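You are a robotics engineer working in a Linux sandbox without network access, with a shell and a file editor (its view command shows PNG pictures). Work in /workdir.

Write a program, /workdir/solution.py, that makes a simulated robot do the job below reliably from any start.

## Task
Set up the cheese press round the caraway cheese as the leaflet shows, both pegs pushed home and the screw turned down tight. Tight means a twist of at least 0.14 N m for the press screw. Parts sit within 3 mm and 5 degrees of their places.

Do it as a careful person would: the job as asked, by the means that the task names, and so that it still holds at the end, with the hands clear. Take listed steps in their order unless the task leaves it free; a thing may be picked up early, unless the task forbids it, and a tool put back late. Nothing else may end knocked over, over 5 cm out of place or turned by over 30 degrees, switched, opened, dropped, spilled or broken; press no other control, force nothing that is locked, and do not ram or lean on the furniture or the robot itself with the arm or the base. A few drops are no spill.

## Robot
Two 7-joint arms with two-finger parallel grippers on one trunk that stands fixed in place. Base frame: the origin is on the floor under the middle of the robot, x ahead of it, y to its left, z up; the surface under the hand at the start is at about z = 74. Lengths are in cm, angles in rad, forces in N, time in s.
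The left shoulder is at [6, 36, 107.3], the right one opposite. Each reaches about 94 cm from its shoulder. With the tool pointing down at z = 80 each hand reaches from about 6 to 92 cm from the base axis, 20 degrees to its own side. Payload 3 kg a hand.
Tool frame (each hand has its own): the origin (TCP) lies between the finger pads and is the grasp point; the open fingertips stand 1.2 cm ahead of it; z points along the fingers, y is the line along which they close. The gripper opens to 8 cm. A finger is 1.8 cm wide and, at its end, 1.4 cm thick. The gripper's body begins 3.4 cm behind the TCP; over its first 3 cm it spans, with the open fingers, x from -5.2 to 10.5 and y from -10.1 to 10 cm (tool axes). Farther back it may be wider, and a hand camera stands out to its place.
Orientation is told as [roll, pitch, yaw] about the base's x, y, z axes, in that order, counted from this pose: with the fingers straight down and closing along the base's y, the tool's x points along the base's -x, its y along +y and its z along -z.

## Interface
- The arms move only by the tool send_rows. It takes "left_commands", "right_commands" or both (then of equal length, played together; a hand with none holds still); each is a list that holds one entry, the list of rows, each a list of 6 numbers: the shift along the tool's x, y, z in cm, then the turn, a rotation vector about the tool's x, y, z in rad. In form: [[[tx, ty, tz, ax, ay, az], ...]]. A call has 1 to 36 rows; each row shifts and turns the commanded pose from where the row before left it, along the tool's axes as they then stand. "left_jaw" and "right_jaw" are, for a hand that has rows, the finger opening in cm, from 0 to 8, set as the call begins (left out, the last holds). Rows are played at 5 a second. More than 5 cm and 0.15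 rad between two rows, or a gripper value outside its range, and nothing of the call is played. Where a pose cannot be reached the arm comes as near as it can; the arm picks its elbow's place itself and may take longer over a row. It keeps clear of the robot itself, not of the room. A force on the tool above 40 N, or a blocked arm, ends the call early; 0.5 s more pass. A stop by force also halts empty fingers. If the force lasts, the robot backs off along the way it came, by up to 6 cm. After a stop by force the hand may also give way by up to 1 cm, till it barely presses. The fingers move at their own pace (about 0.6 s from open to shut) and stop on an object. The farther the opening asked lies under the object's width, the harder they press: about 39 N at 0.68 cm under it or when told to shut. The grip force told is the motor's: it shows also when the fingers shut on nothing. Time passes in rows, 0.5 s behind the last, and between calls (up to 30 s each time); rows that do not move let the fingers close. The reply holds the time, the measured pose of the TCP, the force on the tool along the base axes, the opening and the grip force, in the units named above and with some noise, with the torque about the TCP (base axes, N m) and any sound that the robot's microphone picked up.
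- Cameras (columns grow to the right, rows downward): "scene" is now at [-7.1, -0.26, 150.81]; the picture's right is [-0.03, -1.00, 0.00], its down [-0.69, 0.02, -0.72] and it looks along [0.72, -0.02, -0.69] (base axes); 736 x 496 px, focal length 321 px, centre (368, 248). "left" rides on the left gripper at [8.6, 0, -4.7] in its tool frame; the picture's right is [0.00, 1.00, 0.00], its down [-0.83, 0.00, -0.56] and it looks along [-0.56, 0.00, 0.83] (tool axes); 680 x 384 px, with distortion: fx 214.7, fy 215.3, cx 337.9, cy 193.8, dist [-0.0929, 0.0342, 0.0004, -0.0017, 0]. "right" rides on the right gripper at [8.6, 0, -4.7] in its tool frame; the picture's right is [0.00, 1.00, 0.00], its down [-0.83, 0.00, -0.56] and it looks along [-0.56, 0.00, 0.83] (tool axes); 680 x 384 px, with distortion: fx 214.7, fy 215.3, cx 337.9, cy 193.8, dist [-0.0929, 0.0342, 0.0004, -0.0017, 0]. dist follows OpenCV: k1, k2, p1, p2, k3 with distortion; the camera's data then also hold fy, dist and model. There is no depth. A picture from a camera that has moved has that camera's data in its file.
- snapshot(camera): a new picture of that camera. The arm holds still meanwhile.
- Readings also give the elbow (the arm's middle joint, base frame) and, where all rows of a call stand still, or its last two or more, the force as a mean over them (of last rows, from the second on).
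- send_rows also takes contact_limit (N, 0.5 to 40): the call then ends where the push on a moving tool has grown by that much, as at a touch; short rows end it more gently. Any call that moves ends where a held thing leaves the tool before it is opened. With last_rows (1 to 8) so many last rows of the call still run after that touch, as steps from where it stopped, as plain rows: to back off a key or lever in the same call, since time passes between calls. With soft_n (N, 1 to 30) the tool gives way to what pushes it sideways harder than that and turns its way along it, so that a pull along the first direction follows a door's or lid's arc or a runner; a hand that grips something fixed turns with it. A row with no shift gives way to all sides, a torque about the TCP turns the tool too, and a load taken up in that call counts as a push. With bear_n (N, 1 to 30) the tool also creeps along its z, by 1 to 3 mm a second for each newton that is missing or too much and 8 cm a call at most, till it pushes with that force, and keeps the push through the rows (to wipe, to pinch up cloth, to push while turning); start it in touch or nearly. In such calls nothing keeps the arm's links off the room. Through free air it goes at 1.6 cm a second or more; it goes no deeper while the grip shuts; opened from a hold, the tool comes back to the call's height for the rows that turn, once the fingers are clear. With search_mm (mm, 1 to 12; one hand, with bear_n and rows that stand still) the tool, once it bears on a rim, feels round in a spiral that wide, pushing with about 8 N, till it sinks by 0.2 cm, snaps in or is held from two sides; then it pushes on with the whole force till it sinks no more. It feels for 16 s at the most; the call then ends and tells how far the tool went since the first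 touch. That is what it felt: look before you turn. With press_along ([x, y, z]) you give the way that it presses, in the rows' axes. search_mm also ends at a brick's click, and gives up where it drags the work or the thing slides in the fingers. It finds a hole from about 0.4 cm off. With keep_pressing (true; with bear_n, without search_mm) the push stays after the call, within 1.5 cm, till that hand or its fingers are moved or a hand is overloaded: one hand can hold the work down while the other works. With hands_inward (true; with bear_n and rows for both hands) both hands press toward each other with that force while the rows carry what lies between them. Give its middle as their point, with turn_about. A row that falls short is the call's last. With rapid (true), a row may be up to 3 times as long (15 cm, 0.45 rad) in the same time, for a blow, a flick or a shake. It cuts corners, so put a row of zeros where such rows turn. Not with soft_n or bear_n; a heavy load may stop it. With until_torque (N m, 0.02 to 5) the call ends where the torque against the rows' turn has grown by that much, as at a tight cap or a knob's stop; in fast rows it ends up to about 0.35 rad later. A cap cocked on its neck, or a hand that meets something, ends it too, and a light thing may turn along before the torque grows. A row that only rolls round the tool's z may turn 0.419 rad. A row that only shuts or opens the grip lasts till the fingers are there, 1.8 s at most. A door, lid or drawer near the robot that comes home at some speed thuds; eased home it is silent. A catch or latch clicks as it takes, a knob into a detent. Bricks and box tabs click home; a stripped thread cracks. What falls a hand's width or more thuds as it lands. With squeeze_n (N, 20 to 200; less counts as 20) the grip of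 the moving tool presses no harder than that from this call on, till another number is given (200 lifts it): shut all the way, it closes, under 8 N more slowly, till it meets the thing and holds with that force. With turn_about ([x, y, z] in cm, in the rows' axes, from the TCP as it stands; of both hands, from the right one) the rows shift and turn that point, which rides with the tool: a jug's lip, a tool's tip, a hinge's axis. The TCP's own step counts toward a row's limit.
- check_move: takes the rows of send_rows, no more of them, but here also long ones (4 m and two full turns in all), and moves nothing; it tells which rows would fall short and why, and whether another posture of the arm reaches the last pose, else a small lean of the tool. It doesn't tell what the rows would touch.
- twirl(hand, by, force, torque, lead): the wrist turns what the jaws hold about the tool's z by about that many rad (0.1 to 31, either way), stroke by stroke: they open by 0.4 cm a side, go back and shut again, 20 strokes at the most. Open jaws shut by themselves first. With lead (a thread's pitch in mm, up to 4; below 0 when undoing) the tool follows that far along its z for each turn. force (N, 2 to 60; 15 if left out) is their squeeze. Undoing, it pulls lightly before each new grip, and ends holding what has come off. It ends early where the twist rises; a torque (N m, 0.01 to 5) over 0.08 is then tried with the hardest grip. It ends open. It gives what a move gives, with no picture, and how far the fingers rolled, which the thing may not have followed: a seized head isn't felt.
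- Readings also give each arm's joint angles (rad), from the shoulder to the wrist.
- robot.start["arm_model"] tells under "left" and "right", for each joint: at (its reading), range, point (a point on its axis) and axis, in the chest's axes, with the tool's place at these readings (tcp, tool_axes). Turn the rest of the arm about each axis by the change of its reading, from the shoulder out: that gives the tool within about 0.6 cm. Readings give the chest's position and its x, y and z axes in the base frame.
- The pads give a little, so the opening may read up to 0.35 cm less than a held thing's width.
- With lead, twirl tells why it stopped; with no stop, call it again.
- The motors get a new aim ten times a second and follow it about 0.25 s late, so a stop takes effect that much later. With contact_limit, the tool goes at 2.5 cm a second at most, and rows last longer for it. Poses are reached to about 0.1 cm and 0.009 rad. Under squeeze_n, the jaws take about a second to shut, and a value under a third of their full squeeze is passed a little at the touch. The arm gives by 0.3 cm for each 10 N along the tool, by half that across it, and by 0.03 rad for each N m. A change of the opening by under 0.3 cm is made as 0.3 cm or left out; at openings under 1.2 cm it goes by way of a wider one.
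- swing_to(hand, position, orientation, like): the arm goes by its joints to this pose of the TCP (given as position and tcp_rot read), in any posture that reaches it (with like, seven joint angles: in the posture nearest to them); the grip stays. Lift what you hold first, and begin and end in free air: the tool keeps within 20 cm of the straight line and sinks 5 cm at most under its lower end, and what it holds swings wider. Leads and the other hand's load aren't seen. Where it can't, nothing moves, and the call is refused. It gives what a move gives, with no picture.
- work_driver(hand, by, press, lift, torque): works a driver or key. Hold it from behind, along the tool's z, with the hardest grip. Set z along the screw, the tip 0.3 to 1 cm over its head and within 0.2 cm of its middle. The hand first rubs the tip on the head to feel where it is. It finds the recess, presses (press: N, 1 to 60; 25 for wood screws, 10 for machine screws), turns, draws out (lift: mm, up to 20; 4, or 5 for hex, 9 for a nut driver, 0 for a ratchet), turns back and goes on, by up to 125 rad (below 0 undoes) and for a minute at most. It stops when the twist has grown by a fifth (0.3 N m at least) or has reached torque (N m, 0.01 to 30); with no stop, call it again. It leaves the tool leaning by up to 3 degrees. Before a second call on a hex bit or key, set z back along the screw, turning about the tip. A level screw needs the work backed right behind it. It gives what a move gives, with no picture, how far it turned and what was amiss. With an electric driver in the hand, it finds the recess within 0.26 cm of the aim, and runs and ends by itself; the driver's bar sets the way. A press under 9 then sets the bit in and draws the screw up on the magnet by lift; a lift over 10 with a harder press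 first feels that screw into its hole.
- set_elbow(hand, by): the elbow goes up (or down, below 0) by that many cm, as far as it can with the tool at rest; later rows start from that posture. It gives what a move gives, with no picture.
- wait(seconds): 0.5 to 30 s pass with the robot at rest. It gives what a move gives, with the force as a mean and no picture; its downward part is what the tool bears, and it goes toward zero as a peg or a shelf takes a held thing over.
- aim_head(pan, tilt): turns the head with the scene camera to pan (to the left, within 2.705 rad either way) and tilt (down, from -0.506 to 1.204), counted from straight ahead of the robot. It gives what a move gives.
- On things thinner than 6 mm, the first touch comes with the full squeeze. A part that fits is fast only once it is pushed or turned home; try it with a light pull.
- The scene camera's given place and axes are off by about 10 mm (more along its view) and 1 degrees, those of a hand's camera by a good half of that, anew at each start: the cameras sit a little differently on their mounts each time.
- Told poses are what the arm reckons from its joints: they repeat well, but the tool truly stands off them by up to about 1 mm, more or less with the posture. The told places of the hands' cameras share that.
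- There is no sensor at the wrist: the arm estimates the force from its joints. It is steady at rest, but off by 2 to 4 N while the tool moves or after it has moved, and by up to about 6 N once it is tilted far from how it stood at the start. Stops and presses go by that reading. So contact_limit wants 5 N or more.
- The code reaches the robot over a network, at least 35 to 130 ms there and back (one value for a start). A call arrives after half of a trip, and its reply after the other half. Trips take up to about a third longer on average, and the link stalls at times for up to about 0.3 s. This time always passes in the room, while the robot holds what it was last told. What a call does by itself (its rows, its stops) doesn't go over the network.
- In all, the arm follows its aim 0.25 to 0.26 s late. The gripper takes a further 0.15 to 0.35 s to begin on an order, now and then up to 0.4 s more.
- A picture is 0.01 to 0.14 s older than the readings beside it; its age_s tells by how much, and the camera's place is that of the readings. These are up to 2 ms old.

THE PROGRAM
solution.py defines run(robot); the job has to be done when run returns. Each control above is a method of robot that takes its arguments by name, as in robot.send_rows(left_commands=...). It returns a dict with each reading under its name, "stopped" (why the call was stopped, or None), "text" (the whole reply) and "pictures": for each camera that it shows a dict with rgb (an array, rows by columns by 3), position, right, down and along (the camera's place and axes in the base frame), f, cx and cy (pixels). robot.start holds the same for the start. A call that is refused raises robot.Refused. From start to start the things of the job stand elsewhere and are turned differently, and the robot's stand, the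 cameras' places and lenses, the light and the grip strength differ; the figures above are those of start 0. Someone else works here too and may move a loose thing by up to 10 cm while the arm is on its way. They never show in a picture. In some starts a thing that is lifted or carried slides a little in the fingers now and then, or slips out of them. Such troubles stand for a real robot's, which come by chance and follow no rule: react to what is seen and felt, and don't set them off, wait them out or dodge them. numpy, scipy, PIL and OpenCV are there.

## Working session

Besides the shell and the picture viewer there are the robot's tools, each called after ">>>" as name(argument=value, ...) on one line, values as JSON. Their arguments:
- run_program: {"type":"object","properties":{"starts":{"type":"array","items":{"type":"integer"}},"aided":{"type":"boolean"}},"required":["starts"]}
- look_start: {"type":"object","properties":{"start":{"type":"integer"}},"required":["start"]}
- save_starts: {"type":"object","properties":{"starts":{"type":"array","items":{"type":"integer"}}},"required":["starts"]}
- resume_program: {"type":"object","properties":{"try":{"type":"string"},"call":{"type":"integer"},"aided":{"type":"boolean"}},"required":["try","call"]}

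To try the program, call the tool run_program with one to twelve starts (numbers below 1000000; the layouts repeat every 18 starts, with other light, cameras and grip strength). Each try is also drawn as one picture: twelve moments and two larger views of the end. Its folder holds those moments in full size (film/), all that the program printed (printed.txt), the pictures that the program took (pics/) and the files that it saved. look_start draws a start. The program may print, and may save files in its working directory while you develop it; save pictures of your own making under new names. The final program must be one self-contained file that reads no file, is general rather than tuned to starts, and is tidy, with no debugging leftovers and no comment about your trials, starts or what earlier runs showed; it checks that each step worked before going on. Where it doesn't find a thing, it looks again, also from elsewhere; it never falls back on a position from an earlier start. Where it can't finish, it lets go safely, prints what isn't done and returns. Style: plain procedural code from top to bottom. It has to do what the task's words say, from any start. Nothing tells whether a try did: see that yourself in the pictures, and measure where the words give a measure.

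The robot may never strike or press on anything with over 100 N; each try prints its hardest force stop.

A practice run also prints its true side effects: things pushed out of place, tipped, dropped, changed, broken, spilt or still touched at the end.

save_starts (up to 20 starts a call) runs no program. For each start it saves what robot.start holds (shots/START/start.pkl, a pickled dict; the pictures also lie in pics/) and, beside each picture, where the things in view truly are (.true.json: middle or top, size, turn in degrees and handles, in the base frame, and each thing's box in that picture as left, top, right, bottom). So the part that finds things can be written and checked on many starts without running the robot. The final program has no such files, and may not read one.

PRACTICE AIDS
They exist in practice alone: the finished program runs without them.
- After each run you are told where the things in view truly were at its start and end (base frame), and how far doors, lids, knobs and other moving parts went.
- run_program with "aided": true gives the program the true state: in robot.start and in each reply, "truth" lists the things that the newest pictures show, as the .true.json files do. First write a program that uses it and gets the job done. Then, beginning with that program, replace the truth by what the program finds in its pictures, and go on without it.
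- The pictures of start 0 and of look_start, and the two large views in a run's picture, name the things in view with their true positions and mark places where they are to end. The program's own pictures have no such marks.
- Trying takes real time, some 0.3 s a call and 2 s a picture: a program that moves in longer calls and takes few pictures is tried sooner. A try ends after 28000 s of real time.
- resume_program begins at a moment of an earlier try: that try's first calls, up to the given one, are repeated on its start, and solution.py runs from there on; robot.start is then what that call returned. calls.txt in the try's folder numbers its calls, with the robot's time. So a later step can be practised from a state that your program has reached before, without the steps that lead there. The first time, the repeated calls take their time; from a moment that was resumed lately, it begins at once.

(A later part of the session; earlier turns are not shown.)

```bash
cd /workdir && cat src/60_handle.py
```

```text
# ---------------------------------------------------------------- handling a part

TOUCH = 6.0
HELD_SPREAD = (0.5, 0.05, 0.5, 0.02, 0.2, 0.02)
SLIDES = ([shift(x=a) for a in (-1, -0.4, 0.4, 1)] + [shift(z=a) for a in (-0.4, 0.4, 0.9)]
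          + [turn(Y, a) for a in (-0.3, -0.12, 0.12, 0.3)] + [turn(axis, a) for axis in (X, Z) for a in (-0.1, 0.1)])


def widest_opening(thing, T, width):
    """The opening about a part that leaves the fingers most room."""
    rooms = [min(room_for(thing, T, width + play, 0 * Z), 0.3) for play in PLAYS]
    return width + next(play for play, room in zip(PLAYS, rooms) if room > max(rooms) - 0.03)


def confirm(thing, hand):
    """Measure the part from where the hand is, and make sure that it is still in its place."""
    views, others = [snapshot(hand)], bodies(thing)
    T = fit_pose(thing.kind.shape, thing.pose, views, others, 0.15 * thing.kind.spread, [(6, 3), (2, 3), (0, 2)])
    needed = SURE if len(thing.failed) < 2 else 0.6 * SURE
    if support(thing.kind, T, views, others) < needed or apart(thing.kind, T, thing.pose) > 0.8:
        raise Mishap(f"the {thing.name} is not where it was")
    thing.pose = T


def approach(thing, carry):
    T = thing.pose @ carry.take
    travel(carry.hand, T @ shift(z=-STAND_OFF), widest_opening(thing, T, carry.grip.width))


def grasp(thing, carry):
    """Take the part as planned, from the end of the approach."""
    hand, width, T = carry.hand, carry.grip.width, thing.pose @ carry.take
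    if not move(hand, T @ shift(z=-3.5), T, step=0.5, contact_limit=TOUCH):
        move(hand, T, step=0.25, contact_limit=TOUCH)  # the force reading can set off a stop by itself
    if norm(tool(hand)[:3, 3] - T[:3, 3]) > 0.35:
        raise Mishap(f"the fingers met something on their way to the {thing.name}")
    set_jaws(hand, 0, squeeze_n=20 if thing.kind.colour == WHITE else 200)
    if abs(opening(hand) - width + 0.1) > 0.5:
        raise Mishap(f"the fingers did not close on the {thing.name}")
    x, _, z = place(inv(tool(hand)), T[:3, 3])
    world.hold = Record(hand=hand, thing=thing, pose=shift(x, 0, z) @ inv(carry.grip.pose), width=opening(hand))
    return world.hold


def still_held(hold):
    return opening(hold.hand) > hold.width - 0.7


def measure_hold(hold):
    """See how the part lies in the fingers. The result is the picture."""
    view, kind, others = snapshot(hold.hand), hold.thing.kind, bodies(hold.thing)
    if not still_held(hold):
        raise Mishap(f"the {hold.thing.name} slipped out")
    if evidence(kind, view.tool @ hold.pose, [view], others).seen < 20:
        return view

    def fitted(start):
        T = fit_pose(kind.shape, view.tool @ start, [view], others, HELD_SPREAD, [(6, 4), (2, 3), (0, 2)], centre=inv(start))
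        return Record(pose=inv(view.tool) @ T, support=evidence(kind, T, [view], others).edges)

    best = fitted(hold.pose)
    while (other := best_of([fitted(slide @ best.pose) for slide in SLIDES])).support > best.support + 0.04:
        best = other
    if best.support < 0.8 * SURE:
        raise Mishap(f"the {hold.thing.name} can't be made out in the fingers")
    hold.pose = best.pose
    return view


def drift(view, thing, T):
    """The small step from where the press is thought to be to where this picture shows it. The thing is at T."""
    press, others = joined([body(part) for part in press_parts(thing)]), [(FIXTURES, world.bench), (thing.kind.shape, T)]
    return fit_pose(press, SAME, [view], others, (0.08, 0.08, 0.08, 0.003, 0.003, 0.003), [(2, 3), (0, 2), (0, 2)])


def line_up(hold, goal, way_out):
    """Bring the part exactly before its goal. The result is the tool's pose with the part at the goal."""
    for _ in range(4):
        view = measure_hold(hold)
        T = drift(view, hold.thing, view.tool @ hold.pose) @ goal @ inv(hold.pose)
        ends = hold.thing.kind.shape.corners
        error = norm(place(frame(way_out) @ T @ hold.pose, ends) - place(view.tool @ hold.pose, ends), axis=1).max()
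        if error < 0.3:
            break
        go(hold.hand, frame(way_out) @ T, step=0.5, contact_limit=10)
    return T


def push(hand, T, axis, force=TOUCH):
    """Go along the axis to the pose and a little beyond, till the part bears. The result is how far it stays short."""
    short = (tool(hand) - T)[:3, 3] @ axis
    move(hand, frame((short - 0.2) * axis) @ T, frame(-0.25 * axis) @ T, step=0.25, contact_limit=force)
    return (tool(hand) - T)[:3, 3] @ axis


def insert(hold, goal, way_out):
    """Lower the held part into its seat, aiming anew and feeling for the hole where it catches."""
    hand, axis = hold.hand, unit(way_out)
    for attempt in range(4):
        T = line_up(hold, goal, way_out)
        short = push(hand, T, axis)
        if short > 0.25 and attempt and still_held(hold):
            send(hand, [[0.0] * 6] * 3, bear_n=10, search_mm=3, press_along=(-axis @ T[:3, :3]).tolist())
            T = frame((T - tool(hand))[:3, 3] @ axis * axis) @ tool(hand)
            short = push(hand, T, axis, 10)
        if not still_held(hold):
            raise Mishap(f"the {hold.thing.name} slipped out")
        if short <= 0.25:
            return
        go(hand, frame(way_out - short * axis) @ tool(hand), step=0.5)
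    raise Mishap(f"the {hold.thing.name} does not go in")


def hole_of(post, bar, hold, axis):
    """Where the post's hole is, though the held peg may be pushing post and crossbar away along the axis."""
    view, hole = snapshot(hold.hand), place(post.pose, HOLE)
    pair, peg = joined([body(post), body(bar)]), (PEG, view.tool @ hold.pose)
    starts = [frame(y * np.cross(Z, axis) - x * axis) for x in np.arange(-0.4, 1.3, 0.2) for y in (-0.2, 0, 0.2)]
    best = best_of([fit_near(pair, T, view, [peg], (0.15, 0.15, 0.04, 0.004, 0.015, 0.01), frame(hole)) for T in starts])
    if best.support < 0.8 * SURE:
        raise Mishap("the post can't be made out")
    return place(best.pose, hole)


def thread_peg(hold, goal, way_out, post, bar):
    """Slide the held peg over the crossbar into the post. The press would tip before a catch could be felt,
    so it is watched instead. A peg that is too low catches on the crossbar, and one too high later, on the post."""
    hand, axis, raised = hold.hand, unit(way_out), 0.0
    across = np.cross(Z, axis)
    for _ in range(5):
        T, hole = line_up(hold, goal, way_out), hole_of(post, bar, hold, axis)
        T = frame((hole - place(T, hold.pose[:3, 3])) @ across * across + raised * Z) @ T
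        go(hand, frame(way_out) @ T, step=0.25)
        for short in (3.85, 3.3, 2.7, 2.1, 1.5):
            go(hand, frame(short * axis) @ T, step=0.25)
            if (hole - hole_of(post, bar, hold, axis)) @ axis > 0.3:
                raised += 0.15 if short > 3 else -0.1
                break
        else:
            go(hand, frame(-0.15 * axis) @ T, step=0.25)
            return
        go(hand, frame(way_out) @ T, step=0.25)
    raise Mishap("the peg does not go in")


def openness(points, thing):
    """How far, on average, the points lie from the other things."""
    spaces = [distance(other.kind.shape, place(inv(other.pose), points)) for other in world.things
              if other is not thing and other.pose is not None]
    return np.clip(np.min(spaces, axis=0), 0, 10).mean()


def shove(thing):
    """With the shut fingers, push a part that can't be gripped toward open ground. The result is the hand that did it."""
    shape, others, options = thing.kind.shape, bodies(thing), []
    middle, least = place(thing.pose, shape.middle), min(gap([body(thing)], others), 0)
    for way, far in product(circle(1, 0, sides=24), (5, 10)):
        passed = [(shape, frame(share * far * way + 0.3 * Z) @ thing.pose) for share in (0.3, 0.6, 1)]
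        if gap(passed, others) < least - 0.1:
            continue
        merit = openness(place(passed[-1][1], shape.probes) + 3 * Z, thing)
        for yaw, lean in product(np.arange(8) * np.pi / 4, (0, 0.3, -0.3)):
            T = frame(middle + (0.95 + abs(lean)) * Z) @ turn(Z, yaw) @ turn(Y, lean) @ DOWN
            while gap(hand_at(T, 0), [body(thing)]) < 0.5:
                T = frame(-0.3 * way) @ T
            stops = np.array([T @ shift(z=-STAND_OFF), T, frame((far + 0.6) * way) @ T])
            if min(room_for(thing, T, 0, share * far * way) for share in (0.6, 1.06)) > 0.15:
                options += [Record(hand=hand, stops=stops, pose=passed[-1][1], merit=merit - abs(lean) - 1 / reach)
                            for hand in HANDS if (reach := reach_margin(hand, stops).min()) > 0.5]
    if not options:
        raise Mishap(f"there is no way to grip the {thing.name}")
    best = max(options, key=lambda option: option.merit)
    travel(best.hand, best.stops[0], 0)
    thing.pose, thing.sure = best.pose, False
    move(best.hand, *best.stops[1:], step=0.5, contact_limit=TOUCH)
    move(best.hand, tool(best.hand) @ shift(z=-STAND_OFF), step=0.5, contact_limit=10)
    return best.hand


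def release(hold):
    hand, thing, world.hold = hold.hand, hold.thing, None
    thing.pose = tool(hand) @ hold.pose
    set_jaws(hand, widest_opening(thing, tool(hand), hold.width + 0.1))
    move(hand, tool(hand) @ shift(z=-STAND_OFF), step=0.5, contact_limit=10)
```

```bash
cd /workdir && cat t_call.py; python3 t_call.py 042_start106 228 229 230 231 232 233 | cut -c1-600; cat dev_hooks.py | head -120
```

```text
import sys,pickle,numpy as np
R={e['n']:e for e in pickle.load(open(f'runs/{sys.argv[1]}/rec.pkl','rb'))}
for n in map(int,sys.argv[2:]):
    e=R[n]; r=e['reply']; a=e['args']; h='left' if 'left_commands' in a or a.get('hand')=='left' or a.get('camera')=='left' else 'right'
    q=R[max(k for k in R if k<n and h+'_force' in R[k]['reply'])]['reply']
    print(n,e['control'],h,len(a.get(h+'_commands',[[]])[0]),{k:v for k,v in a.items() if 'commands' not in k},r.get(h+'_position'),'F',q[h+'_force'],'->',r.get(h+'_force'),'w',r.get(h+'_width'),'J',np.round(r.get(h+'_joint angles',[]),1).tolist(),(r.get('stopped') or '')[16:150])


# ======== development only ========
import pickle, time as _time, traceback as _tb
_LOG = open('log.txt', 'w'); _REC = []; _N = [0]; _TRUTH = {}
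def dbg(*a): print(_N[0], f"{arms.reading['time_s']:.0f}s", *a, file=_LOG, flush=True)
def _r(v, n=2): return np.round(np.asarray(v, float), n).tolist()
_call = call
def call(control, **a):
    if _N[0] > 1100: raise SystemExit
    r = _call(control, **a); _N[0] += 1
    e = {k: v for k, v in r.items() if k not in ('pictures', 'arm_model')}
    if control == 'snapshot':
        p = dict(r['pictures'][a['camera']]); p['png'] = cv2.imencode('.png', p.pop('rgb'))[1]; e['pic'] = p
        e['state'] = _state()
    _REC.append(dict(n=_N[0], control=control, args=a, reply=e))
    if r.get('stopped'): dbg('   stopped:', r['stopped'][:90])
    if 'sound' in r.get('text', '').lower() or 'thud' in r.get('text', ''): dbg('   text:', [l for l in r['text'].split('\n') if 'ound' in l or 'thud' in l])
    if control == 'snapshot':
        for t in r.get('truth') or []:
            if 'tilt' in t:
                old = _TRUTH.setdefault(t['name'], [])
                now = (*t['centre'], t['yaw'], t['tilt'])
                if not any(norm(np.subtract(now[:3], o[:3])) < 0.15 and abs(now[3] - o[3]) < 2 and abs(now[4] - o[4]) < 2 for o in old):
                    if len(old) >= (2 if 'peg' in t['name'] or 'post' in t['name'] else 1) and world.base.pose is not None:
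                        dbg('   truth', t['name'], _r(np.subtract(now[:3], world.bench[:3, 3])), now[3:])
                    old.append(now)
    return r
def _state():
    h = world.hold
    return dict(mount=dict(arms.mount), balance=dict(arms.balance), bench=world.bench, reading={k: v for k, v in arms.reading.items() if k not in ('pictures', 'arm_model')},
                things=[(t.name, t.pose, t.sure, None) for t in world.things], steps=[(s.thing and [t is s.thing for t in world.things].index(True), s.begun, s.seat) for s in world.steps],
                hold=h and dict(hand=h.hand, i=[t is h.thing for t in world.things].index(True), pose=h.pose, width=h.width))
def _wrap(name, after=None, before=None):
    f = globals()[name]
    def g(*a, **k):
        b = before(*a, **k) if before else None
        r = f(*a, **k)
        if after: after(r, b, *a, **k)
        return r
    globals()[name] = g
_S = [None]
_wrap('evidence', lambda r, b, *a: _S.__setitem__(0, (r.edges, r.colour)))
_wrap('survey', lambda r, b: dbg('survey', _r(world.bench[:3, 3]), [(t.name[:5], t.sure) for t in world.things[1:] if not t.sure]))
_wrap('find', lambda r, b, t: dbg('found', t.name, _r(place(inv(world.bench) @ t.pose, t.kind.middle)), _r(t.pose[:3, 2])))
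_wrap('plan_carry', lambda r, b, t, *a: dbg('PLAN', t.name, r and [(c.hand, round(float(c.cost), 1), _r(c.grip.width), round(float(np.degrees(np.arccos(-(c.goal @ c.grip.pose)[2, 2]))))) for c in [r]], r and not r.final and 'rest' or ''))
_wrap('confirm', lambda r, b, t, h: dbg(' confirm', _r(_S[0]), _r(untwist(inv(b @ frame(t.kind.middle)) @ t.pose @ frame(t.kind.middle)))), lambda t, h: t.pose)
_wrap('grasp', lambda r, b, t, c: dbg(' picked', r.width, c.grip.width, _r(untwist(inv(t.pose @ c.take) @ tool(r.hand)))))
def _held(r, b, h):
    dbg(' held', _r(evidence(h.thing.kind, r.tool @ h.pose, [r], bodies(h.thing)).edges), _r(untwist(h.pose @ inv(b))))
_wrap('measure_hold', _held, lambda h: h.pose)
_wrap('drift', lambda r, b, v, t, T: dbg(' drift', _r(place(r, T[:3, 3]) - T[:3, 3]), _r(untwist(r)[3:], 3)))
_wrap('hole_of', lambda r, b, post, bar, h, axis: dbg(' hole', _r(r - place(post.pose, HOLE))))
_wrap('push', lambda r, b, h, T, *a: dbg(' push short', round(r, 2), _r((tool(h) - T)[:3, 3]), _r(arms.reading[h + '_force'], 0)))
_wrap('inspect', lambda r, b, h, steps: dbg(' inspect', *[f"{s.name[:3]}{'' if s.thing.sure else '?'}{_r(misfit(s))}".replace(' ', '').replace('0.', '.') for s in steps]))
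_wrap('recover', None, lambda: 'Mishap' in _tb.format_exc() and dbg('RECOVER', _tb.format_exc().strip().split('\n')[-1].split(': ', 1)[-1]))
def _restore(st):
    arms.mount = dict(st['mount']); arms.balance = dict(st['balance']); world.bench = st['bench']
    for t, (n, T, s, u) in zip(world.things, st['things']): t.pose, t.sure = T, s
    for s, (i, b, seat) in zip(world.steps, st['steps']): s.thing, s.begun, s.seat = i and world.things[i], b, seat
    h = st['hold']; world.hold = h and Record(hand=h['hand'], thing=world.things[h['i']], pose=h['pose'], width=h['width'])
def TRUE(*names):
    r = _call("snapshot", camera="scene"); _N[0] += 1
    B = np.round(world.bench[:3, 3] * [1, 1, 0]) + [0, 0, 75.2]
    return ' '.join(f"{t['name'].split()[-1][:4]}{_r(np.array(t['centre']) - B, 1)}{t['yaw']:.0f}/{t['tilt']}".replace(' ', '') for n in names
                    for t in sorted(r['truth'], key=lambda t: t['centre'][1])[:] if n.strip('+-') in t['name'] and (n[-1] not in '+-' or (t['centre'][1] > B[1]) == (n[-1] == '+')))
_run = run
def run(robot):
    t0 = _time.time()
    try: _run(robot)
    except BaseException: dbg(_tb.format_exc()); raise
    finally:
        dbg('end', round(_time.time() - t0), 's real'); pickle.dump(_REC, open('rec.pkl', 'wb'))
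_wrap('wind', lambda r, b, s, h: dbg(' wind', h, len(r), _r(np.median(r)) if r else None, _r(s.angle_left)))
_wrap('leave_handle', None, lambda s, h, spin: s.angle_left < 0.7 and dbg(' leave', _r(s.angle_left - spin + spin_of(h, tool(h)), 3)))
_wrap('shove', lambda r, b, t: dbg('PLAN shove', r, _r((t.pose - b)[:3, 3], 1)), lambda t: t.pose)Traceback (most recent call last):
  File "/workdir/t_call.py", line 4, in <module>
    e=R[n]; r=e['reply']; a=e['args']; h='left' if 'left_commands' in a or a.get('hand')=='left' or a.get('camera')=='left' else 'right'
      ~^^^
KeyError: 228
```

```bash
cd /workdir && cat src/10_geom.py src/15_robot.py src/40_motion.py src/45_plan.py
```

```text
"""Sets up the cheese press: finds the parts with the hand cameras and fits them in the leaflet's order."""
from contextlib import suppress
from itertools import product

import cv2
import numpy as np
from scipy.ndimage import map_coordinates
from scipy.spatial import ConvexHull
from scipy.spatial.transform import Rotation


class Record:
    def __init__(self, **fields):
        self.__dict__.update(fields)


class Mishap(Exception):
    """Something went otherwise than planned; it can be tried again."""


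class Stuck(Exception):
    """The job can't be finished."""


# ---------------------------------------------------------------- poses (4 x 4, cm)

X, Y, Z = np.eye(3)
norm = np.linalg.norm


def frame(t=(0, 0, 0), R=None):
    T = np.eye(4)
    T[:3, 3] = t
    if R is not None:
        T[:3, :3] = R
    return T


def shift(x=0.0, y=0.0, z=0.0):
    return frame((x, y, z))


def turn(axis, angle):
    return frame(R=Rotation.from_rotvec(np.asarray(axis, float) * angle).as_matrix())


def twist(d):
    return frame(d[:3], Rotation.from_rotvec(d[3:]).as_matrix())


def untwist(T):
    return np.r_[T[:3, 3], Rotation.from_matrix(T[:3, :3]).as_rotvec()]


def inv(T):
    return frame(-T[:3, :3].T @ T[:3, 3], T[:3, :3].T)


def place(T, points):
    return np.asarray(points, float) @ T[:3, :3].T + T[:3, 3]


def unit(v):
    return v / np.maximum(norm(v, axis=-1, keepdims=True), 1e-9)


def dot(a, b):
    return (a * b).sum(-1)


def angle_between(a, b):
    return float(np.arccos(np.clip(unit(a) @ unit(b), -1, 1)))


def heading(v):
    return float(np.arctan2(v[1], v[0]))


def wrap(angle):
    return (angle + np.pi) % (2 * np.pi) - np.pi


# ---------------------------------------------------------------- shapes


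def box(x0, x1, y0, y1, z0, z1):
    return np.array([[x, y, z] for x in (x0, x1) for y in (y0, y1) for z in (z0, z1)], float)


def circle(radius, z, x=0.0, y=0.0, sides=24):
    a = np.arange(sides) * 2 * np.pi / sides
    return np.c_[x + radius * np.cos(a), y + radius * np.sin(a), np.full(sides, z)]


def oblong(half_x, half_y, z, x=0.0, y=0.0):
    return np.array([[x + a * half_x, y + b * half_y, z] for a, b in ((1, 1), (-1, 1), (-1, -1), (1, -1))])


def prism(outline, half_y):
    return np.array([[x, y, z] for x, z in outline for y in (-half_y, half_y)])


def lathe(profile, x=0.0, y=0.0):
    return np.vstack([circle(r, z, x, y) for r, z in profile])


def thinned(points, spacing):
    return points[np.unique(np.round(points / spacing), axis=0, return_index=True)[1]]


def make_shape(solids, rims=(), spacing=0.2):
    """A body of convex solids, with its edges sampled. Rims are further edges, each (loop, face normal)."""
    edges, planes = [], []
    for corners in solids:
        hull = ConvexHull(corners)
        planes.append(np.unique(hull.equations.round(5), axis=0))
        for i, neighbours in enumerate(hull.neighbors):
            for k, j in enumerate(neighbours):
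                n1, n2 = hull.equations[i, :3], hull.equations[j, :3]
                if j > i and n1 @ n2 < 0.9999:
                    edges.append((*corners[np.delete(hull.simplices[i], k)], n1, n2, n1 @ n2 < 0.6))
    for loop, normal in rims:
        edges += [(a, b, normal, normal, True) for a, b in zip(loop, np.roll(loop, 1, 0))]
    return shape_of(planes, np.vstack(solids), *sampled(edges, spacing))


def sampled(edges, spacing):
    """Points along edges, each edge given by its ends, the normals of its two faces, and whether it is sharp."""
    samples = []
    for a, b, n1, n2, sharp in edges:
        count = max(1, int(norm(b - a) / spacing))
        samples += [(a + (b - a) * (i + 0.5) / count, (b - a) / count, n1, n2, sharp) for i in range(count)]
    return map(np.array, zip(*samples))


def shape_of(planes, corners, points, along, n1, n2, sharp):
    middle = (corners.min(0) + corners.max(0)) / 2
    return Record(planes=planes, corners=corners, points=points, along=along, n1=n1, n2=n2, sharp=sharp, middle=middle,
                  radius=norm(corners - middle, axis=1).max(), probes=thinned(np.vstack([corners, points]), 0.5))


def joined(bodies):
    """One shape of several bodies, each a (shape, pose)."""
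    parts = [(place(T, s.corners), place(T, s.points), *(v @ T[:3, :3].T for v in (s.along, s.n1, s.n2)), s.sharp)
             for s, T in bodies]
    return shape_of([p @ inv(T) for s, T in bodies for p in s.planes], *map(np.concatenate, zip(*parts)))


def distance(shape, points):
    """Signed distance of points, given in the shape's frame; too short rather than too long."""
    return np.min([(points @ p[:, :3].T + p[:, 3]).max(1) for p in shape.planes], axis=0)


def within(points, bodies, margin):
    """Which points lie inside one of the bodies, each a (shape, pose) grown by margin."""
    inside = np.zeros(len(points), bool)
    for shape, T in bodies:
        local = place(inv(T), points)
        near = np.flatnonzero(norm(local - shape.middle, axis=1) < shape.radius + margin)
        inside[near] |= distance(shape, local[near]) < margin
    return inside


def gap(moving, standing, enough=1.5):
    """Least distance between two groups of (shape, pose), told up to enough."""
    for shape, T in moving:
        for other, U in standing:
            there = inv(U) @ T
            if distance(other, place(there, [shape.middle]))[0] - shape.radius < enough:
                enough = min(enough, distance(other, place(there, shape.probes)).min(),
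                             distance(shape, place(inv(there), other.probes)).min())
    return enough


# ---------------------------------------------------------------- the robot

HANDS = ("left", "right")
DOWN = frame(R=np.diag([-1.0, 1.0, -1.0]))
SIDE = {"left": 1, "right": -1}
SHOULDER = {"left": np.array([6, 36, 107.3]), "right": np.array([6, -36, 107.3])}
UPPER_ARM, FOREARM, FOREARM_CRANK, FLANGE, WRIST_OFFSET = 32.65, 39.25, 0.212, 21.0, 8.8
MOST_FOLD = 47.0
MID_SPIN, HALF_SPIN = {"left": -0.785, "right": 0.785}, 2.86
PARKED = {"left": shift(40, 38, 103) @ DOWN, "right": shift(40, -38, 103) @ DOWN}
MOUNT = shift(8.6, 0, -4.7) @ turn(Y, -0.596) @ turn(Z, np.pi / 2)
MOUNT_SPREAD = (0.01, 0.01, 0.01, 0.015, 0.015, 0.015)

arms = Record(robot=None, reading=None, mount={}, balance={})


# ---------------------------------------------------------------- arms


def call(control, **arguments):
    try:
        reply = getattr(arms.robot, control)(**arguments)
    except arms.robot.Refused as refusal:
        raise Mishap(f"{control} was refused: {refusal}") from refusal
    if "left_position" in reply:
        arms.reading = reply
    return reply


def tool(hand):
    rotation = Rotation.from_euler("xyz", arms.reading[hand + "_tcp_rot"]).as_matrix()
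    return frame(arms.reading[hand + "_position"], rotation) @ DOWN


def opening(hand):
    return arms.reading[hand + "_width"]


def wrist_axes(hand, position, pointing):
    """The two directions across the tool: in the arm's plane, and out of it."""
    outward = unit(np.cross(pointing, np.cross(Z, position - FLANGE * pointing - SHOULDER[hand])))
    return outward, np.cross(pointing, outward)


def posed(hand, position, pointing, spin):
    """The tool pose whose wrist stands turned by spin from the arm's plane."""
    outward, across = wrist_axes(hand, position, pointing)
    x = np.sin(spin) * across - np.cos(spin) * outward
    return frame(position, np.c_[x, np.cross(pointing, x), pointing])


def spin_of(hand, T):
    outward, across = wrist_axes(hand, T[..., :3, 3], T[..., :3, 2])
    spin = np.arctan2(dot(T[..., :3, 0], across), -dot(T[..., :3, 0], outward))
    return MID_SPIN[hand] + wrap(spin - MID_SPIN[hand])


def posture(hand, T):
    """For one pose or many, with the elbow up: the stretch that the arm has left, the forearm's roll,
    and by how much that roll adds to the wrist's spin."""
    position, pointing = T[..., :3, 3], T[..., :3, 2]
    outward, across = wrist_axes(hand, position, pointing)
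    offset = outward
    for _ in range(3):
        wrist = position - FLANGE * pointing - WRIST_OFFSET * offset - SHOULDER[hand]
        span, level = norm(wrist, axis=-1, keepdims=True), unit(wrist * [1, 1, 0])
        bend = np.arccos(np.clip((span ** 2 + FOREARM ** 2 - UPPER_ARM ** 2) / (2 * span * FOREARM), -1, 1))
        pitch = np.arcsin(wrist[..., 2:] / span) - bend - FOREARM_CRANK
        hinge = unit(np.cross(pointing, np.cos(pitch) * level + np.sin(pitch) * Z))
        offset = np.cross(hinge, pointing)
    return (UPPER_ARM + FOREARM - span[..., 0], np.arccos(np.clip(dot(hinge, np.cross(level, Z)), -1, 1)),
            np.arctan2(dot(offset, across), dot(offset, outward)))


def stretch_left(hand, T):
    return posture(hand, T)[0]


def reach_margin(hand, T):
    """Room to the arm's limits, for one pose or many: cm of stretch, or tenths of a radian at the wrist."""
    (stretch, forearm_roll, added), spin = posture(hand, T), spin_of(hand, T) - MID_SPIN[hand]
    wrist = [2.45 - forearm_roll, HALF_SPIN - abs(spin), HALF_SPIN - abs(spin + added)]
    return np.min([stretch, MOST_FOLD - stretch, *10 * np.array(wrist)], axis=0)


def within_reach(hand, T):
    while stretch_left(hand, T) < 1.0:
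        T = frame(0.5 * unit(SHOULDER[hand] - T[:3, 3])) @ T
    return T


def path(hand, a, b, step):
    """Poses from a (left out) to b, turning the way that the wrist allows."""
    spins = spin_of(hand, a), spin_of(hand, b)

    def at(t):
        blend = a + t * (b - a)
        return posed(hand, blend[:3, 3], unit(blend[:3, 2]), spins[0] + t * (spins[1] - spins[0]))

    swing = max(norm(untwist(inv(at(t)) @ at(t + 0.1))[3:]) for t in np.arange(10) / 10)
    count = max(1, int(np.ceil(max(norm(b[:3, 3] - a[:3, 3]) / step, 10 * swing / 0.13))))
    return [at((i + 1) / count) for i in range(count)]


def rows_through(poses):
    return [untwist(inv(a) @ b).tolist() for a, b in zip(poses, poses[1:])]


def send(hand, rows, jaw=None, **options):
    if jaw is not None:
        options[hand + "_jaw"] = float(np.clip(jaw, 0, 8))
    for first in range(0, len(rows), 36):
        reply = call("send_rows", **{hand + "_commands": [rows[first:first + 36]]}, **options)
        if reply["stopped"]:
            break
    return reply


def move(hand, *goals, step=3.0, **options):
    """Go in straight lines through the goals. True if nothing stopped the hand."""
    poses = [tool(hand)]
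    for goal in goals:
        poses += path(hand, poses[-1], goal, step)
    return not send(hand, rows_through(poses), **options)["stopped"]


def go(hand, *goals, **options):
    if not move(hand, *goals, **options):
        raise Mishap(f"the {hand} hand was stopped: {arms.reading['stopped']}")
    if norm(tool(hand)[:3, 3] - goals[-1][:3, 3]) > 0.7:
        raise Mishap(f"the {hand} hand fell short")


def set_jaws(hand, width, **options):
    send(hand, [[0.0] * 6] * 2, width, **options)


# ---------------------------------------------------------------- choosing grips

STAND_OFF, LIFT = 6.0, 4 * Z
world = Record(bench=None, base=None, things=[], steps=[], hold=None)


def body(thing):
    return thing.kind.shape, thing.pose


def bodies(but=None):
    known = [body(thing) for thing in world.things if thing is not but and thing.pose is not None]
    return [(shape, world.bench) for shape in (BOARD, FIXTURES, TABLE)] + known


def press_parts(but=None):
    return [world.base] + [step.thing for step in world.steps if step.begun and step.thing is not but]


def make_stop(thing, grips, pose, way_out, variants=PLAIN):
    """A pose at which the part is to be taken or left, with the cost of each hand, grip and variant there."""
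    turn_round = 0.4 if thing.kind.colour == WOOD else 0.0
    turns, skews, extras = map(np.array, zip(*[(S @ spin, skew, extra + turn_round * (S is not SAME))
                                               for S in thing.kind.turns for spin, skew, extra in variants]))
    tools = pose @ turns @ np.array([grip.pose for grip in grips])[:, None] @ skews
    lowest = (tools[..., 2, :3] @ np.array([grip.outline.T for grip in grips])).min(2) + tools[..., 2, 3]
    tilt = np.arccos(np.clip(-tools[..., 2, 2], -1, 1))
    passed = (tools, tools @ shift(z=-STAND_OFF), frame(way_out) @ tools)
    reach = np.array([np.min([reach_margin(hand, T) for T in passed], axis=0) for hand in HANDS])
    possible = (reach > 0.5) & (tilt < 1.4) & (lowest > place(world.bench, -1.1 * Z)[2])
    aside = np.array([abs(tools[..., 1, 3] - SHOULDER[hand][1]) for hand in HANDS])
    cost = tilt ** 2 + 1 / np.maximum(reach, 0.5) + 0.005 * aside + extras
    return Record(way_out=way_out, tools=tools, checked=np.zeros(tilt.shape, bool), cost=np.where(possible, cost, np.inf))


def room_for(thing, T, width, way_out):
    """How near the hand comes to other things on its ways to and from T."""
    room, standing = 1.0, bodies(thing)
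    for U in [T @ shift(z=-back) for back in (0, 2, 4, STAND_OFF)] + [frame(way_out * k) @ T for k in (0.4, 1)]:
        if room > 0.1:
            room = min(gap(fingers_at(U, width), standing, room), gap([(PALM, U)], standing) - 0.3)
    return room


def out_of_sight(thing, grip, T):
    """The share of the held part that other things hide from the camera, with the tool at T."""
    return hidden(place(T, MOUNT[:3, 3]), place(T @ inv(grip.pose), thing.kind.core), bodies(thing), -0.3).mean()


def best_carry(thing, grips, own_cost, start, end):
    """The cheapest way to take the part at one stop and leave it at another."""
    while True:
        total = own_cost + start.cost.min(2) + end.cost.min(2)
        h, g = np.unravel_index(total.argmin(), total.shape)
        chosen = [(stop, stop.cost[h, g].argmin()) for stop in (start, end)]
        unchecked = [(stop, v) for stop, v in chosen if not stop.checked[g, v]]
        if np.isinf(total[h, g]) or not unchecked:
            take, leave = (stop.tools[g, v] for stop, v in chosen)
            return Record(cost=total[h, g], hand=HANDS[h], grip=grips[g], take=inv(thing.pose) @ take,
                          goal=leave @ inv(grips[g].pose), way_out=end.way_out)
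        for stop, v in unchecked:
            room = room_for(thing, stop.tools[g, v], grips[g].width + PLAYS[-1], stop.way_out)
            unseen = out_of_sight(thing, grips[g], frame(stop.way_out) @ stop.tools[g, v])
            stop.cost[:, g, v] += 0.1 / room + 3 * unseen if room > 0.1 else np.inf
            stop.checked[g, v] = True


def free_spot(thing):
    """A spot on the table, before the work board, where the part can be put down."""
    spots = [place(world.bench, (-24, y, -1.2)) for y in (-8, 4, -20, 16)]
    return max(spots, key=lambda p: min(14, *(norm(T[:2, 3] - p[:2]) for _, T in bodies(thing))))


def rest_stops(thing, grips):
    """The ways to lay the part on the free spot."""
    spot, stops = free_spot(thing), []
    for rest, yaw in product(thing.kind.steady, np.arange(12) * np.pi / 6):
        T = turn(Z, yaw) @ rest @ frame(-thing.kind.middle)
        stops.append(make_stop(thing, grips, frame(spot - Z * place(T, thing.kind.shape.corners)[:, 2].min()) @ T, 2 * Z))
    return stops


def blindness(grip):
    """The cost of a poor view of the part's lower end, which has to be aimed."""
    eye = grip.pose @ MOUNT
    if angle_between(-eye[:3, 3], eye[:3, 2]) > 0.68:
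        return 4.0
    return 0.04 / max(np.sin(angle_between(eye[:3, 3], Z)) ** 4, 0.01)


def plan_carry(thing, way_up, goal, way_out):
    """The first carry on the cheapest way to the goal: straight there, or by way of one or two rests on the table."""
    grips = thing.kind.grips
    plain = np.array([grip.cost + sum(np.exp(-norm(grip.pose - T)) for T in thing.failed) for grip in grips])
    aimed = plain + [blindness(grip) for grip in grips]
    start = make_stop(thing, grips, thing.pose, way_up, thing.kind.takings)
    end = make_stop(thing, grips, likest(thing.kind, goal, thing.pose), way_out, thing.kind.leavings)
    routes = [[best_carry(thing, grips, aimed, start, end)]]
    if routes[0][0].cost > 3.3:
        legs = [(rest, best_carry(thing, grips, plain, start, rest), best_carry(thing, grips, aimed, rest, end))
                for rest in rest_stops(thing, grips)]
        routes += [[first, last] for _, first, last in legs]
        if all(np.isinf(carry.cost + route[0].cost) for route in routes for carry in route[-1:]):
            routes += [[first, best_carry(thing, grips, plain, a, b), last] for (a, first, _), (b, _, last)
                       in product(legs, legs) if np.isfinite(first.cost + last.cost)]
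    route = min(routes, key=lambda route: sum(carry.cost + 0.5 for carry in route))
    route[0].final = len(route) == 1
    return route[0] if all(np.isfinite(carry.cost) for carry in route) else None
```

```bash
cd /workdir && python3 t_call.py 042_start106 229 230 231 232 251 252 253 254 | cut -c1-500; cat src/20_models.py | head -60
```

```text
def rounded(radius, height, edge):
    return [(radius - edge, 0), (radius - 0.3 * edge, 0.3 * edge), (radius, edge), (radius, height - edge),
            (radius - 0.3 * edge, height - 0.3 * edge), (radius - edge, height)]


# Tool frame. A finger's pad lies in y = 0.
FINGER = make_shape([box(-0.95, 0.95, 0, 1.45, -1.0, 1.2),
                     np.vstack([oblong(1.0, 0.7, -0.8, 0, 0.8), oblong(1.2, 1.0, -2.6, 0, 1.7),
                                oblong(1.2, 1.3, -3.5, 0, 1.5)])])
PAD = box(-0.954, 0.954, 4.35, 4.882, -0.537, 0.893)  # of the wide open hand; four of its edges show clearly
PADS = shape_of([], PAD, *sampled([(side * (0.88 * PAD[i] + 0.12 * PAD[j]), side * (0.12 * PAD[i] + 0.88 * PAD[j]), X, X, True)
                                   for i, j in ((6, 7), (2, 6), (5, 7), (0, 2)) for side in ((1, 1, 1), (1, -1, 1))], 0.08))
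PALM = make_shape([box(-2.1, 2.1, -10.2, 10.2, -10, -3.4), box(-5.3, -2, -1.9, 1.9, -9.3, -5.3),
                   prism([(7.6, -6.3), (9.8, -5.0), (11.2, -6.9), (8.9, -8.4)], 1.6),
                   prism([(2, -10.5), (2, -9.3), (8, -6.8), (8.5, -7.8)], 0.7),
                   box(-5, 5, -5, 5, -24, -10)], spacing=0.5)

# Each part's frame has its origin at its lower end; the part goes into its seat along -z.
BASE = make_shape([box(-3.6, 3.58, -11, 11, 0, 5.19), box(-9.79, -3.6, -11, 11, 0, 1.56),
                   *[lathe([(0.35, 5.19), (0.35, 5.75), (0.15, 6.0)], 0, y) for y in (5.2, -5.2)]],
                  [(oblong(0.73, 0.96, 5.19, 0, y), Z) for y in (8, -8)]
                  + [(circle(r, 2.08, -6.73), Z) for r in (2.33, 2.77)])
CUP = make_shape([lathe([(2.13, 0), (2.51, 3.03)])])
DRAIN = make_shape([box(-2.89, 2.89, -6.2, 6.2, 0, 1.17), box(-4.98, -2.89, -0.99, 0.99, 0, 0.93)],
                   [(circle(0.46, 1.17, 0, y), Z) for y in (5.2, -5.2)])
POST = make_shape([box(-0.63, 0.63, -0.87, 0.87, 0, 2.5), box(-1.17, 1.17, -1.17, 1.17, 2.5, 9.1),
                   box(-0.63, 0.63, -0.87, 0.87, 9.1, 12.78)],
                  [(circle(0.43, s * 0.63, 0, 11.38)[:, [2, 0, 1]], s * X) for s in (1, -1)])
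CHEESE = make_shape([np.vstack([lathe(rounded(1.3, 3.4, 0.52), s * x, y)
                                for s in (1, -1) for x, y in ((1.55, 3.4), (0.165, -3.4))])])
LID = make_shape([box(-2.89, 2.89, -10.4, 10.4, 0, 1.17)], [(oblong(1.34, 1.34, 1.17, 0, y), Z) for y in (8, -8)])
BAR = make_shape([box(-1.79, 1.79, -10.4, 10.4, 0, 1.77)],
                 [(oblong(0.74, 0.98, 1.77, 0, y), Z) for y in (8, -8)] + [(circle(0.81, 1.77), Z)])
PEG = make_shape([lathe([(0.17, 0), (0.385, 0.5), (0.385, 4.42)]), lathe([(0.695, 4.42), (0.695, 5.85), (0.55, 6)])])
SCREW = make_shape([lathe([(0.45, 0), (0.7, 0.3), (0.7, 2.6)]), lathe([(1.17, 2.6), (1.17, 3.2)]),
                    np.vstack([box(-2.45, 2.45, -0.46, 0.46, 3.44, 4.96), box(-2.21, 2.21, -0.7, 0.7, 3.44, 4.96),
                               box(-2.21, 2.21, -0.46, 0.46, 3.2, 5.2)])])

HOLE, BORE = (0, 0, 11.38), (0, 0, 1.77)

# The work board, its rack, battens and cradles, and the table, in the frame of the base that is held on it.
BOARD = make_shape([box(-15, 13, -35, 35, -1.2, 0)], spacing=50)
CRADLE = [box(-9.4, -6.5, -0.85, -0.5, 0, 1.7), box(-9.4, -6.5, 0.5, 0.85, 0, 1.7), box(-12.2, -11.4, -0.45, 0.45, 0, 0.9)]
FIXTURES = make_shape([box(6, 10, -32.5, -14, 0, 2.6), box(-10.8, 4.6, -12, 12, 0, 0.7),
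                       *(piece + y * Y for piece in CRADLE for y in (-17, -24))], spacing=0.5)
TABLE = make_shape([box(-45, 30, -60, 60, -9, -1.2)], spacing=50)
LEAFLET = make_shape([np.vstack([oblong(10, 21, 0, 10), oblong(3.3, 21, 26.5, 16.7)])], spacing=0.5)Traceback (most recent call last):
  File "/workdir/t_call.py", line 5, in <module>
    q=R[max(k for k in R if k<n and h+'_force' in R[k]['reply'])]['reply']
        ~~~^^^^^^^^^^^^^^^^^^^^^^^^^^^^^^^^^^^^^^^^^^^^^^^^^^^^^
ValueError: max() iterable argument is empty
```

```bash
cd /workdir && cat src/70_job.py src/90_run.py
```

```text
# ---------------------------------------------------------------- the leaflet's steps

POINTING_BACK = turn(Y, -np.pi / 2)
# How far off, across and in angle, a part may be for a push to seat it.
PUSHABLE = {"peg": (0.6, 0.25), "screw": (0.9, 0.5), "cheese": (0.8, 0.2)}


def make_steps():
    """Each step has a part, its seat in the base's frame, how deep it goes in, and the points that guide it."""
    def step(name, seat, depth, *guides):
        return Record(name=name, seat=seat, depth=depth, guides=guides, thing=None, begun=False)

    left, right = (step("post", shift(0, y, 2.7), 2.5) for y in (8, -8))
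    bar = step("crossbar", shift(z=11.8), 3.7, (left, HOLE), (right, HOLE))
    return [step("cup", shift(-6.73, 0, 1.62), 0.5), step("drain board", shift(z=5.2), 0.8), left, right,
            step("cheese", shift(z=6.4), 0.2), step("pressing board", shift(z=9.8), 5.7, (left, HOLE), (right, HOLE)), bar,
            step("peg", shift(2.48, 8, 14.05) @ POINTING_BACK, 4.4, (left, HOLE)),
            step("peg", shift(2.62, -8, 14.05) @ POINTING_BACK, 4.4, (right, HOLE)),
            step("screw", shift(z=12.2) @ turn(Z, np.pi / 2), 1.4, (bar, BORE))]


def seat_of(step):
    """Where the step's part belongs, given how the parts that guide it stand."""
    base = world.base.pose
    if not step.guides:
        return base @ step.seat
    errors = np.array([place(inv(base) @ guide.thing.pose, point) - place(guide.seat, point) for guide, point in step.guides])
    return base @ shift(*errors.mean(0)[:2]) @ turn(Z, (errors[-1, 0] - errors[0, 0]) / 16) @ step.seat


def misfit(step):
    """How the part lies off its seat: across the way in, along it, and in angle."""
    kind, T = step.thing.kind, inv(seat_of(step)) @ step.thing.pose
    offset = place(T, kind.shape.middle) - min((place(S, kind.shape.middle) for S in kind.turns),
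                                               key=lambda p: norm(p - place(T, kind.shape.middle)))
    spin = 0 if step.name in ("cup", "peg", "screw") else min(angle_between((T @ S)[:3, 0], X) for S in kind.turns)
    return norm(offset[:2]), offset[2], max(spin, angle_between(T[:3, 2], Z))


def seated(step):
    if step.thing is None or not step.thing.sure:
        return False
    across, along, angle = misfit(step)
    return (across < 0.25 and abs(along) < (0.2 if step.name == "peg" else 0.27)
            and angle < (0.15 if step.name == "screw" else 0.065))


def near_seat(step, most_across, most_angle):
    across, along, angle = misfit(step)
    return across < most_across and angle < most_angle and -0.5 < along < step.depth


def inspect(hand, steps):
    """Look at the press from three sides and measure anew its frame and the parts of these steps. The rest ride along."""
    in_seats = {step: inv(seat_of(step)) @ step.thing.pose for step in world.steps if step.begun}
    top = max(place(thing.pose, thing.kind.middle)[2] for thing in press_parts())
    target = np.r_[world.base.pose[:2, 3], top] - X
    ahead = heading(world.base.pose[:3, 0]) - heading(target - SHOULDER[hand])
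    views = look(hand, target, [(ahead + a, lean) for a, lean in ((-0.8, 0.7), (0, 1.0), (0.8, 0.7))], 19)
    world.base.pose = refitted(world.base.kind, world.base.pose, views, bodies(world.base)).pose
    for step in world.steps:
        if step in steps or step.begun and step.name in ("post", "crossbar"):
            thing, seat, others = step.thing, seat_of(step), bodies(step.thing)
            home = refitted(thing.kind, seat, views, others)
            starts = [thing.pose, *(seat @ shift(z=out) for out in np.arange(0.4, step.depth, 0.4))]
            other = best_of([refitted(thing.kind, T, views, others) for T in starts if home.support < 0.9])
            best = other if other.support > home.support + 0.08 else home
            thing.pose, thing.sure = best.pose, best.support > 0.9 * SURE
        elif step.begun:
            step.thing.pose = seat_of(step) @ in_seats[step]


def look_again(step):
    """Have the nearer hand look at a part in the press that is in doubt."""
    if step.begun and not step.thing.sure:
        inspect(nearer_hand(place(step.thing.pose, step.thing.kind.middle)), [step])


def set_down(hold):
    """Lay a held part on the table."""
    hand, thing = hold.hand, hold.thing
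    stops = rest_stops(thing, [Record(pose=inv(hold.pose), width=hold.width, outline=PALM.corners)])
    options = sorted((option for stop in stops for option in zip(stop.cost[HANDS.index(hand), 0], stop.tools[0])),
                     key=lambda option: option[0])
    roomy = (T for cost, T in options if np.isfinite(cost) and room_for(thing, T, hold.width + PLAYS[-1], 2 * Z) > 0.05)
    as_held = frame(free_spot(thing) + 13 * Z, tool(hand)[:3, :3])
    with suppress(Mishap):
        travel(hand, shift(z=2) @ next(roomy, as_held), hold=hold)
    move(hand, shift(z=TABLE_TOP - tool(hand)[2, 3]) @ tool(hand), step=0.3, contact_limit=TOUCH)
    release(hold)


def recover():
    """After a mishap: put down what is held, and draw back."""
    hold, world.hold = world.hold, None
    call("wait", seconds=1.5)
    if hold and still_held(hold):
        set_down(hold)
    elif hold:
        hold.thing.pose = tool(hold.hand) @ hold.pose
    for hand in HANDS:
        if gap(hand_at(tool(hand), opening(hand)), bodies()) < 1.5:
            set_jaws(hand, max(opening(hand) + 0.6, 2))
            move(hand, tool(hand) @ shift(z=-4), step=0.5, contact_limit=10)


def push_home(step):
    """Straighten a part that stands in its seat, and push it in. The result is the hand that did it."""
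    thing, seat, along = step.thing, seat_of(step), max(misfit(step)[1], 0)
    carry = plan_carry(thing, 0 * Z, seat, 0 * Z)
    if carry is None:
        raise Mishap(f"there is no way to grip the {thing.name}")
    approach(thing, carry)
    seen = drift(snapshot(carry.hand), thing, thing.pose)
    thing.pose = seen @ thing.pose
    hold, world.hold = grasp(thing, carry), None
    T = likest(thing.kind, seen @ seat, tool(hold.hand) @ hold.pose) @ inv(hold.pose)
    move(hold.hand, shift(z=along) @ T, step=0.25, contact_limit=10)
    push(hold.hand, T, Z)
    release(hold)
    return hold.hand


def nudge_peg(step):
    """Push a peg that is in its hole home, with the side of the shut fingers. The result is the hand that did it."""
    seat = seat_of(step)
    hand, out = nearer_hand(seat[:3, 3]), frame((misfit(step)[1] + 1.2) * seat[:3, 2])
    home = frame(place(seat, 6.88 * Z) + 0.3 * Z, world.base.pose[:3, :3]) @ DOWN
    travel(hand, shift(z=STAND_OFF) @ out @ home, 0)
    home = drift(snapshot(hand), step.thing, step.thing.pose) @ home
    go(hand, out @ home, step=0.5, contact_limit=10)
    go(hand, home, out @ home, step=0.2)
    return hand


def carry_over(step):
    """Take the step's part to its seat, or to a rest on the way there. The result is the hand that did it."""
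    thing, seat = step.thing, seat_of(step)
    way_out = (step.depth + 0.7) * seat[:3, 2]
    way_up = way_out if near_seat(step, 1.5, 0.6) else LIFT
    carry = plan_carry(thing, way_up, seat, way_out)
    if carry is None:
        return shove(thing)
    thing.failed.append(carry.grip.pose)
    approach(thing, carry)
    confirm(thing, carry.hand)
    hold, step.begun = grasp(thing, carry), False
    go(hold.hand, frame(way_up) @ tool(hold.hand), step=0.7)
    measure_hold(hold)
    travel(hold.hand, frame(carry.way_out) @ carry.goal @ inv(hold.pose), hold=hold)
    if step.name == "peg" and carry.final:
        bar = next(other.thing for other in world.steps if other.name == "crossbar")
        thread_peg(hold, carry.goal, way_out, step.guides[0][0].thing, bar)
    elif step.name == "screw" and carry.final:  # it drops the last bit: held in its thread, it would prise the frame
        insert(hold, shift(z=0.7) @ carry.goal, way_out - 0.7 * Z)
    else:
        insert(hold, carry.goal, carry.way_out)
    release(hold)
    thing.failed.pop()
    step.begun, thing.sure = carry.final, False
    return hold.hand


def advance(step):
    """Bring the step's part nearer to its seat. True if it is there."""
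    thing = step.thing
    look_again(step)
    if not thing.sure:
        find(thing)
    in_seat = near_seat(step, *PUSHABLE.get(step.name, (0.3, 0.15)))
    if in_seat and step.name == "screw":  # its thread takes at any angle, and from then on it must not be lifted
        step.seat = step.seat @ turn(Z, heading((inv(seat_of(step)) @ thing.pose)[:3, 0]))
    across, along, _ = misfit(step)
    if seated(step) and {"cheese": across, "peg": along}.get(step.name, 0) < 0.11 + 0.04 * step.tries:
        return True
    for guide, _ in step.guides:
        if not near_seat(guide, 0.7, 0.2):
            complete(guide)
    hand = (carry_over if not in_seat else nudge_peg if step.name == "peg" else push_home)(step)
    if step.begun:
        step.tries += 1
        inspect(hand, [step])
    return False


def complete(step):
    """Do one step of the leaflet, unless it is done."""
    if step.thing is None:
        taken = [other.thing for other in world.steps]
        spare = [thing for thing in world.things if thing.name == step.name and thing not in taken]
        step.thing = max(spare, key=lambda thing: -np.inf if thing.pose is None else thing.pose[1, 3])
    mishaps, lost, step.tries = 0, False, 0
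    for _ in range(11):
        try:
            if lost:
                lost = False
                find_loose_things(look_all_over())
            if advance(step):
                step.begun = True
                return
        except Mishap as mishap:
            print(f"{step.name}: {mishap}")
            mishaps += 1
            step.thing.sure, lost = False, mishaps % 3 == 0
            recover()
    raise Stuck(f"the {step.name} could not be fitted")


def run(robot):
    arms.robot, arms.reading = robot, robot.start
    arms.balance = {hand: 1.0 for hand in HANDS}
    arms.mount = {hand: MOUNT for hand in HANDS}
    world.things = [Record(name=name, kind=KINDS[name], pose=None, sure=False, failed=[])
                    for name in ("base", "leaflet", "pressing board", "crossbar", "drain board", "cheese",
                                 "post", "post", "cup", "screw", "peg", "peg")]
    world.base, world.steps, world.bench, world.hold = world.things[0], make_steps(), None, None
    tight = False
    try:
        survey()
        for step in world.steps:
            complete(step)
        tight = tighten(world.steps[-1])
    except (Mishap, Stuck) as reason:
        print(f"Giving up: {reason}.")
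    if world.bench is not None:
        recover()
        for hand in HANDS:
            with suppress(Mishap):
                travel(hand, PARKED[hand])
    undone = [f"{step.name} not in place" for step in world.steps if not seated(step)] + ["screw not tight"] * (not tight)
    print("Not done: " + ", ".join(undone) + "." if undone else "The press is set up and tight.")
```

```bash
cd /workdir && python3 t_call.py 042_start106 230 231 232 251 252 253 254 | cut -c1-500; python3 - <<'E'
import pickle,numpy as np
R={e['n']:e for e in pickle.load(open('runs/042_start106/rec.pkl','rb'))}
for n in (229,230,231,232):
    e=R[n]; r=e['reply']; print(n,e['control'],r.get('left_position'),r.get('left_tcp_rot'),r.get('left_force'),r.get('left_width'), len(e['args'].get('left_commands',[[]])[0]))
print([ (t['name'],t['centre'],t['yaw']) for t in R[230]['reply'].get('truth') or [] if 'tilt' in t])
E
```

```text
230 send_rows left 3 {'contact_limit': 10} [75.19, 24.13, 82.71] F [-1.2, 0.0, 1.4] -> [-0.8, -0.3, 1.7] w 0.0 J [0.0, 0.8, 0.2, 1.6, -0.2, 0.8, -2.1] 
231 send_rows left 24 {'contact_limit': 6.0} [75.11, 24.11, 77.25] F [-0.8, -0.3, 1.7] -> [-0.1, -1.0, 1.6] w 0.0 J [0.0, 0.9, 0.2, 1.5, -0.2, 0.7, -2.1] 3 (left hand): the force on the tool changed by as much as was asked; the commanded pose now lies on the row's line, as far along as t
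232 send_rows left 12 {'contact_limit': 10} [75.12, 24.17, 83.18] F [-0.1, -1.0, 1.6] -> [-1.6, 0.1, -0.5] w 0.0 J [-0.0, 0.8, 0.2, 1.6, -0.2, 0.8, -2.1] 
251 send_rows left 16 {'left_jaw': 0.0} [75.21, 24.23, 84.12] F [-1.0, -1.2, -0.5] -> [-0.9, 0.3, 1.6] w 0.0 J [0.0, 0.8, 0.2, 1.6, -0.2, 0.8, -2.1] 
252 send_rows left 3 {'contact_limit': 10} [75.21, 24.12, 82.74] F [-0.9, 0.3, 1.6] -> [-1.1, 0.1, 0.4] w 0.0 J [0.0, 0.8, 0.2, 1.6, -0.2, 0.8, -2.1] 
253 send_rows left 24 {'contact_limit': 6.0} [75.33, 24.12, 77.25] F [-1.1, 0.1, 0.4] -> [0.3, 0.0, 1.4] w 0.0 J [0.0, 0.9, 0.2, 1.5, -0.2, 0.7, -2.1] 3 (left hand): the force on the tool changed by as much as was asked; the commanded pose now lies on the row's line, as far along as t
254 send_rows left 13 {'contact_limit': 10} [75.33, 24.21, 83.18] F [0.3, 0.0, 1.4] -> [-0.9, 0.9, -0.2] w 0.0 J [-0.0, 0.8, 0.2, 1.6, -0.2, 0.8, -2.1] 
229 send_rows [75.24, 24.16, 84.17] [-0.002, 0.002, -2.356] [-1.2, 0.0, 1.4] 0.0 17
230 send_rows [75.19, 24.13, 82.71] [-0.002, 0.002, -2.354] [-0.8, -0.3, 1.7] 0.0 3
231 send_rows [75.11, 24.11, 77.25] [0.005, -0.005, -2.354] [-0.1, -1.0, 1.6] 0.0 24
232 send_rows [75.12, 24.17, 83.18] [0.005, -0.005, -2.354] [-1.6, 0.1, -0.5] 0.0 12
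[('whey cup', [63.4, 6.0, 78.3], -142.0), ('drain board', [69.0, 6.1, 81.0], -90.0), ('press post', [70.0, 14.0, 84.3], -90.0), ('press post', [70.0, -2.1, 84.3], -90.0), ('caraway cheese', [70.0, 6.0, 83.3], -90.0), ('pressing board', [78.6, 11.7, 75.8], -76.0), ('press crossbar', [71.0, 29.5, 76.9], -90.0), ('press peg', [60.5, -10.9, 76.8], -91.0), ('press peg', [60.5, -17.9, 76.8], -91.0), ('press screw', [76.0, -29.7, 76.1], 35.0), ('cheese press base', [66.9, 6.0, 78.2], -90.0), ('dark work board', [69.0, 6.0, 75.9], -90.0), ('cheese press leaflet', [95.8, 5.0, 87.3], -93.0)]
```

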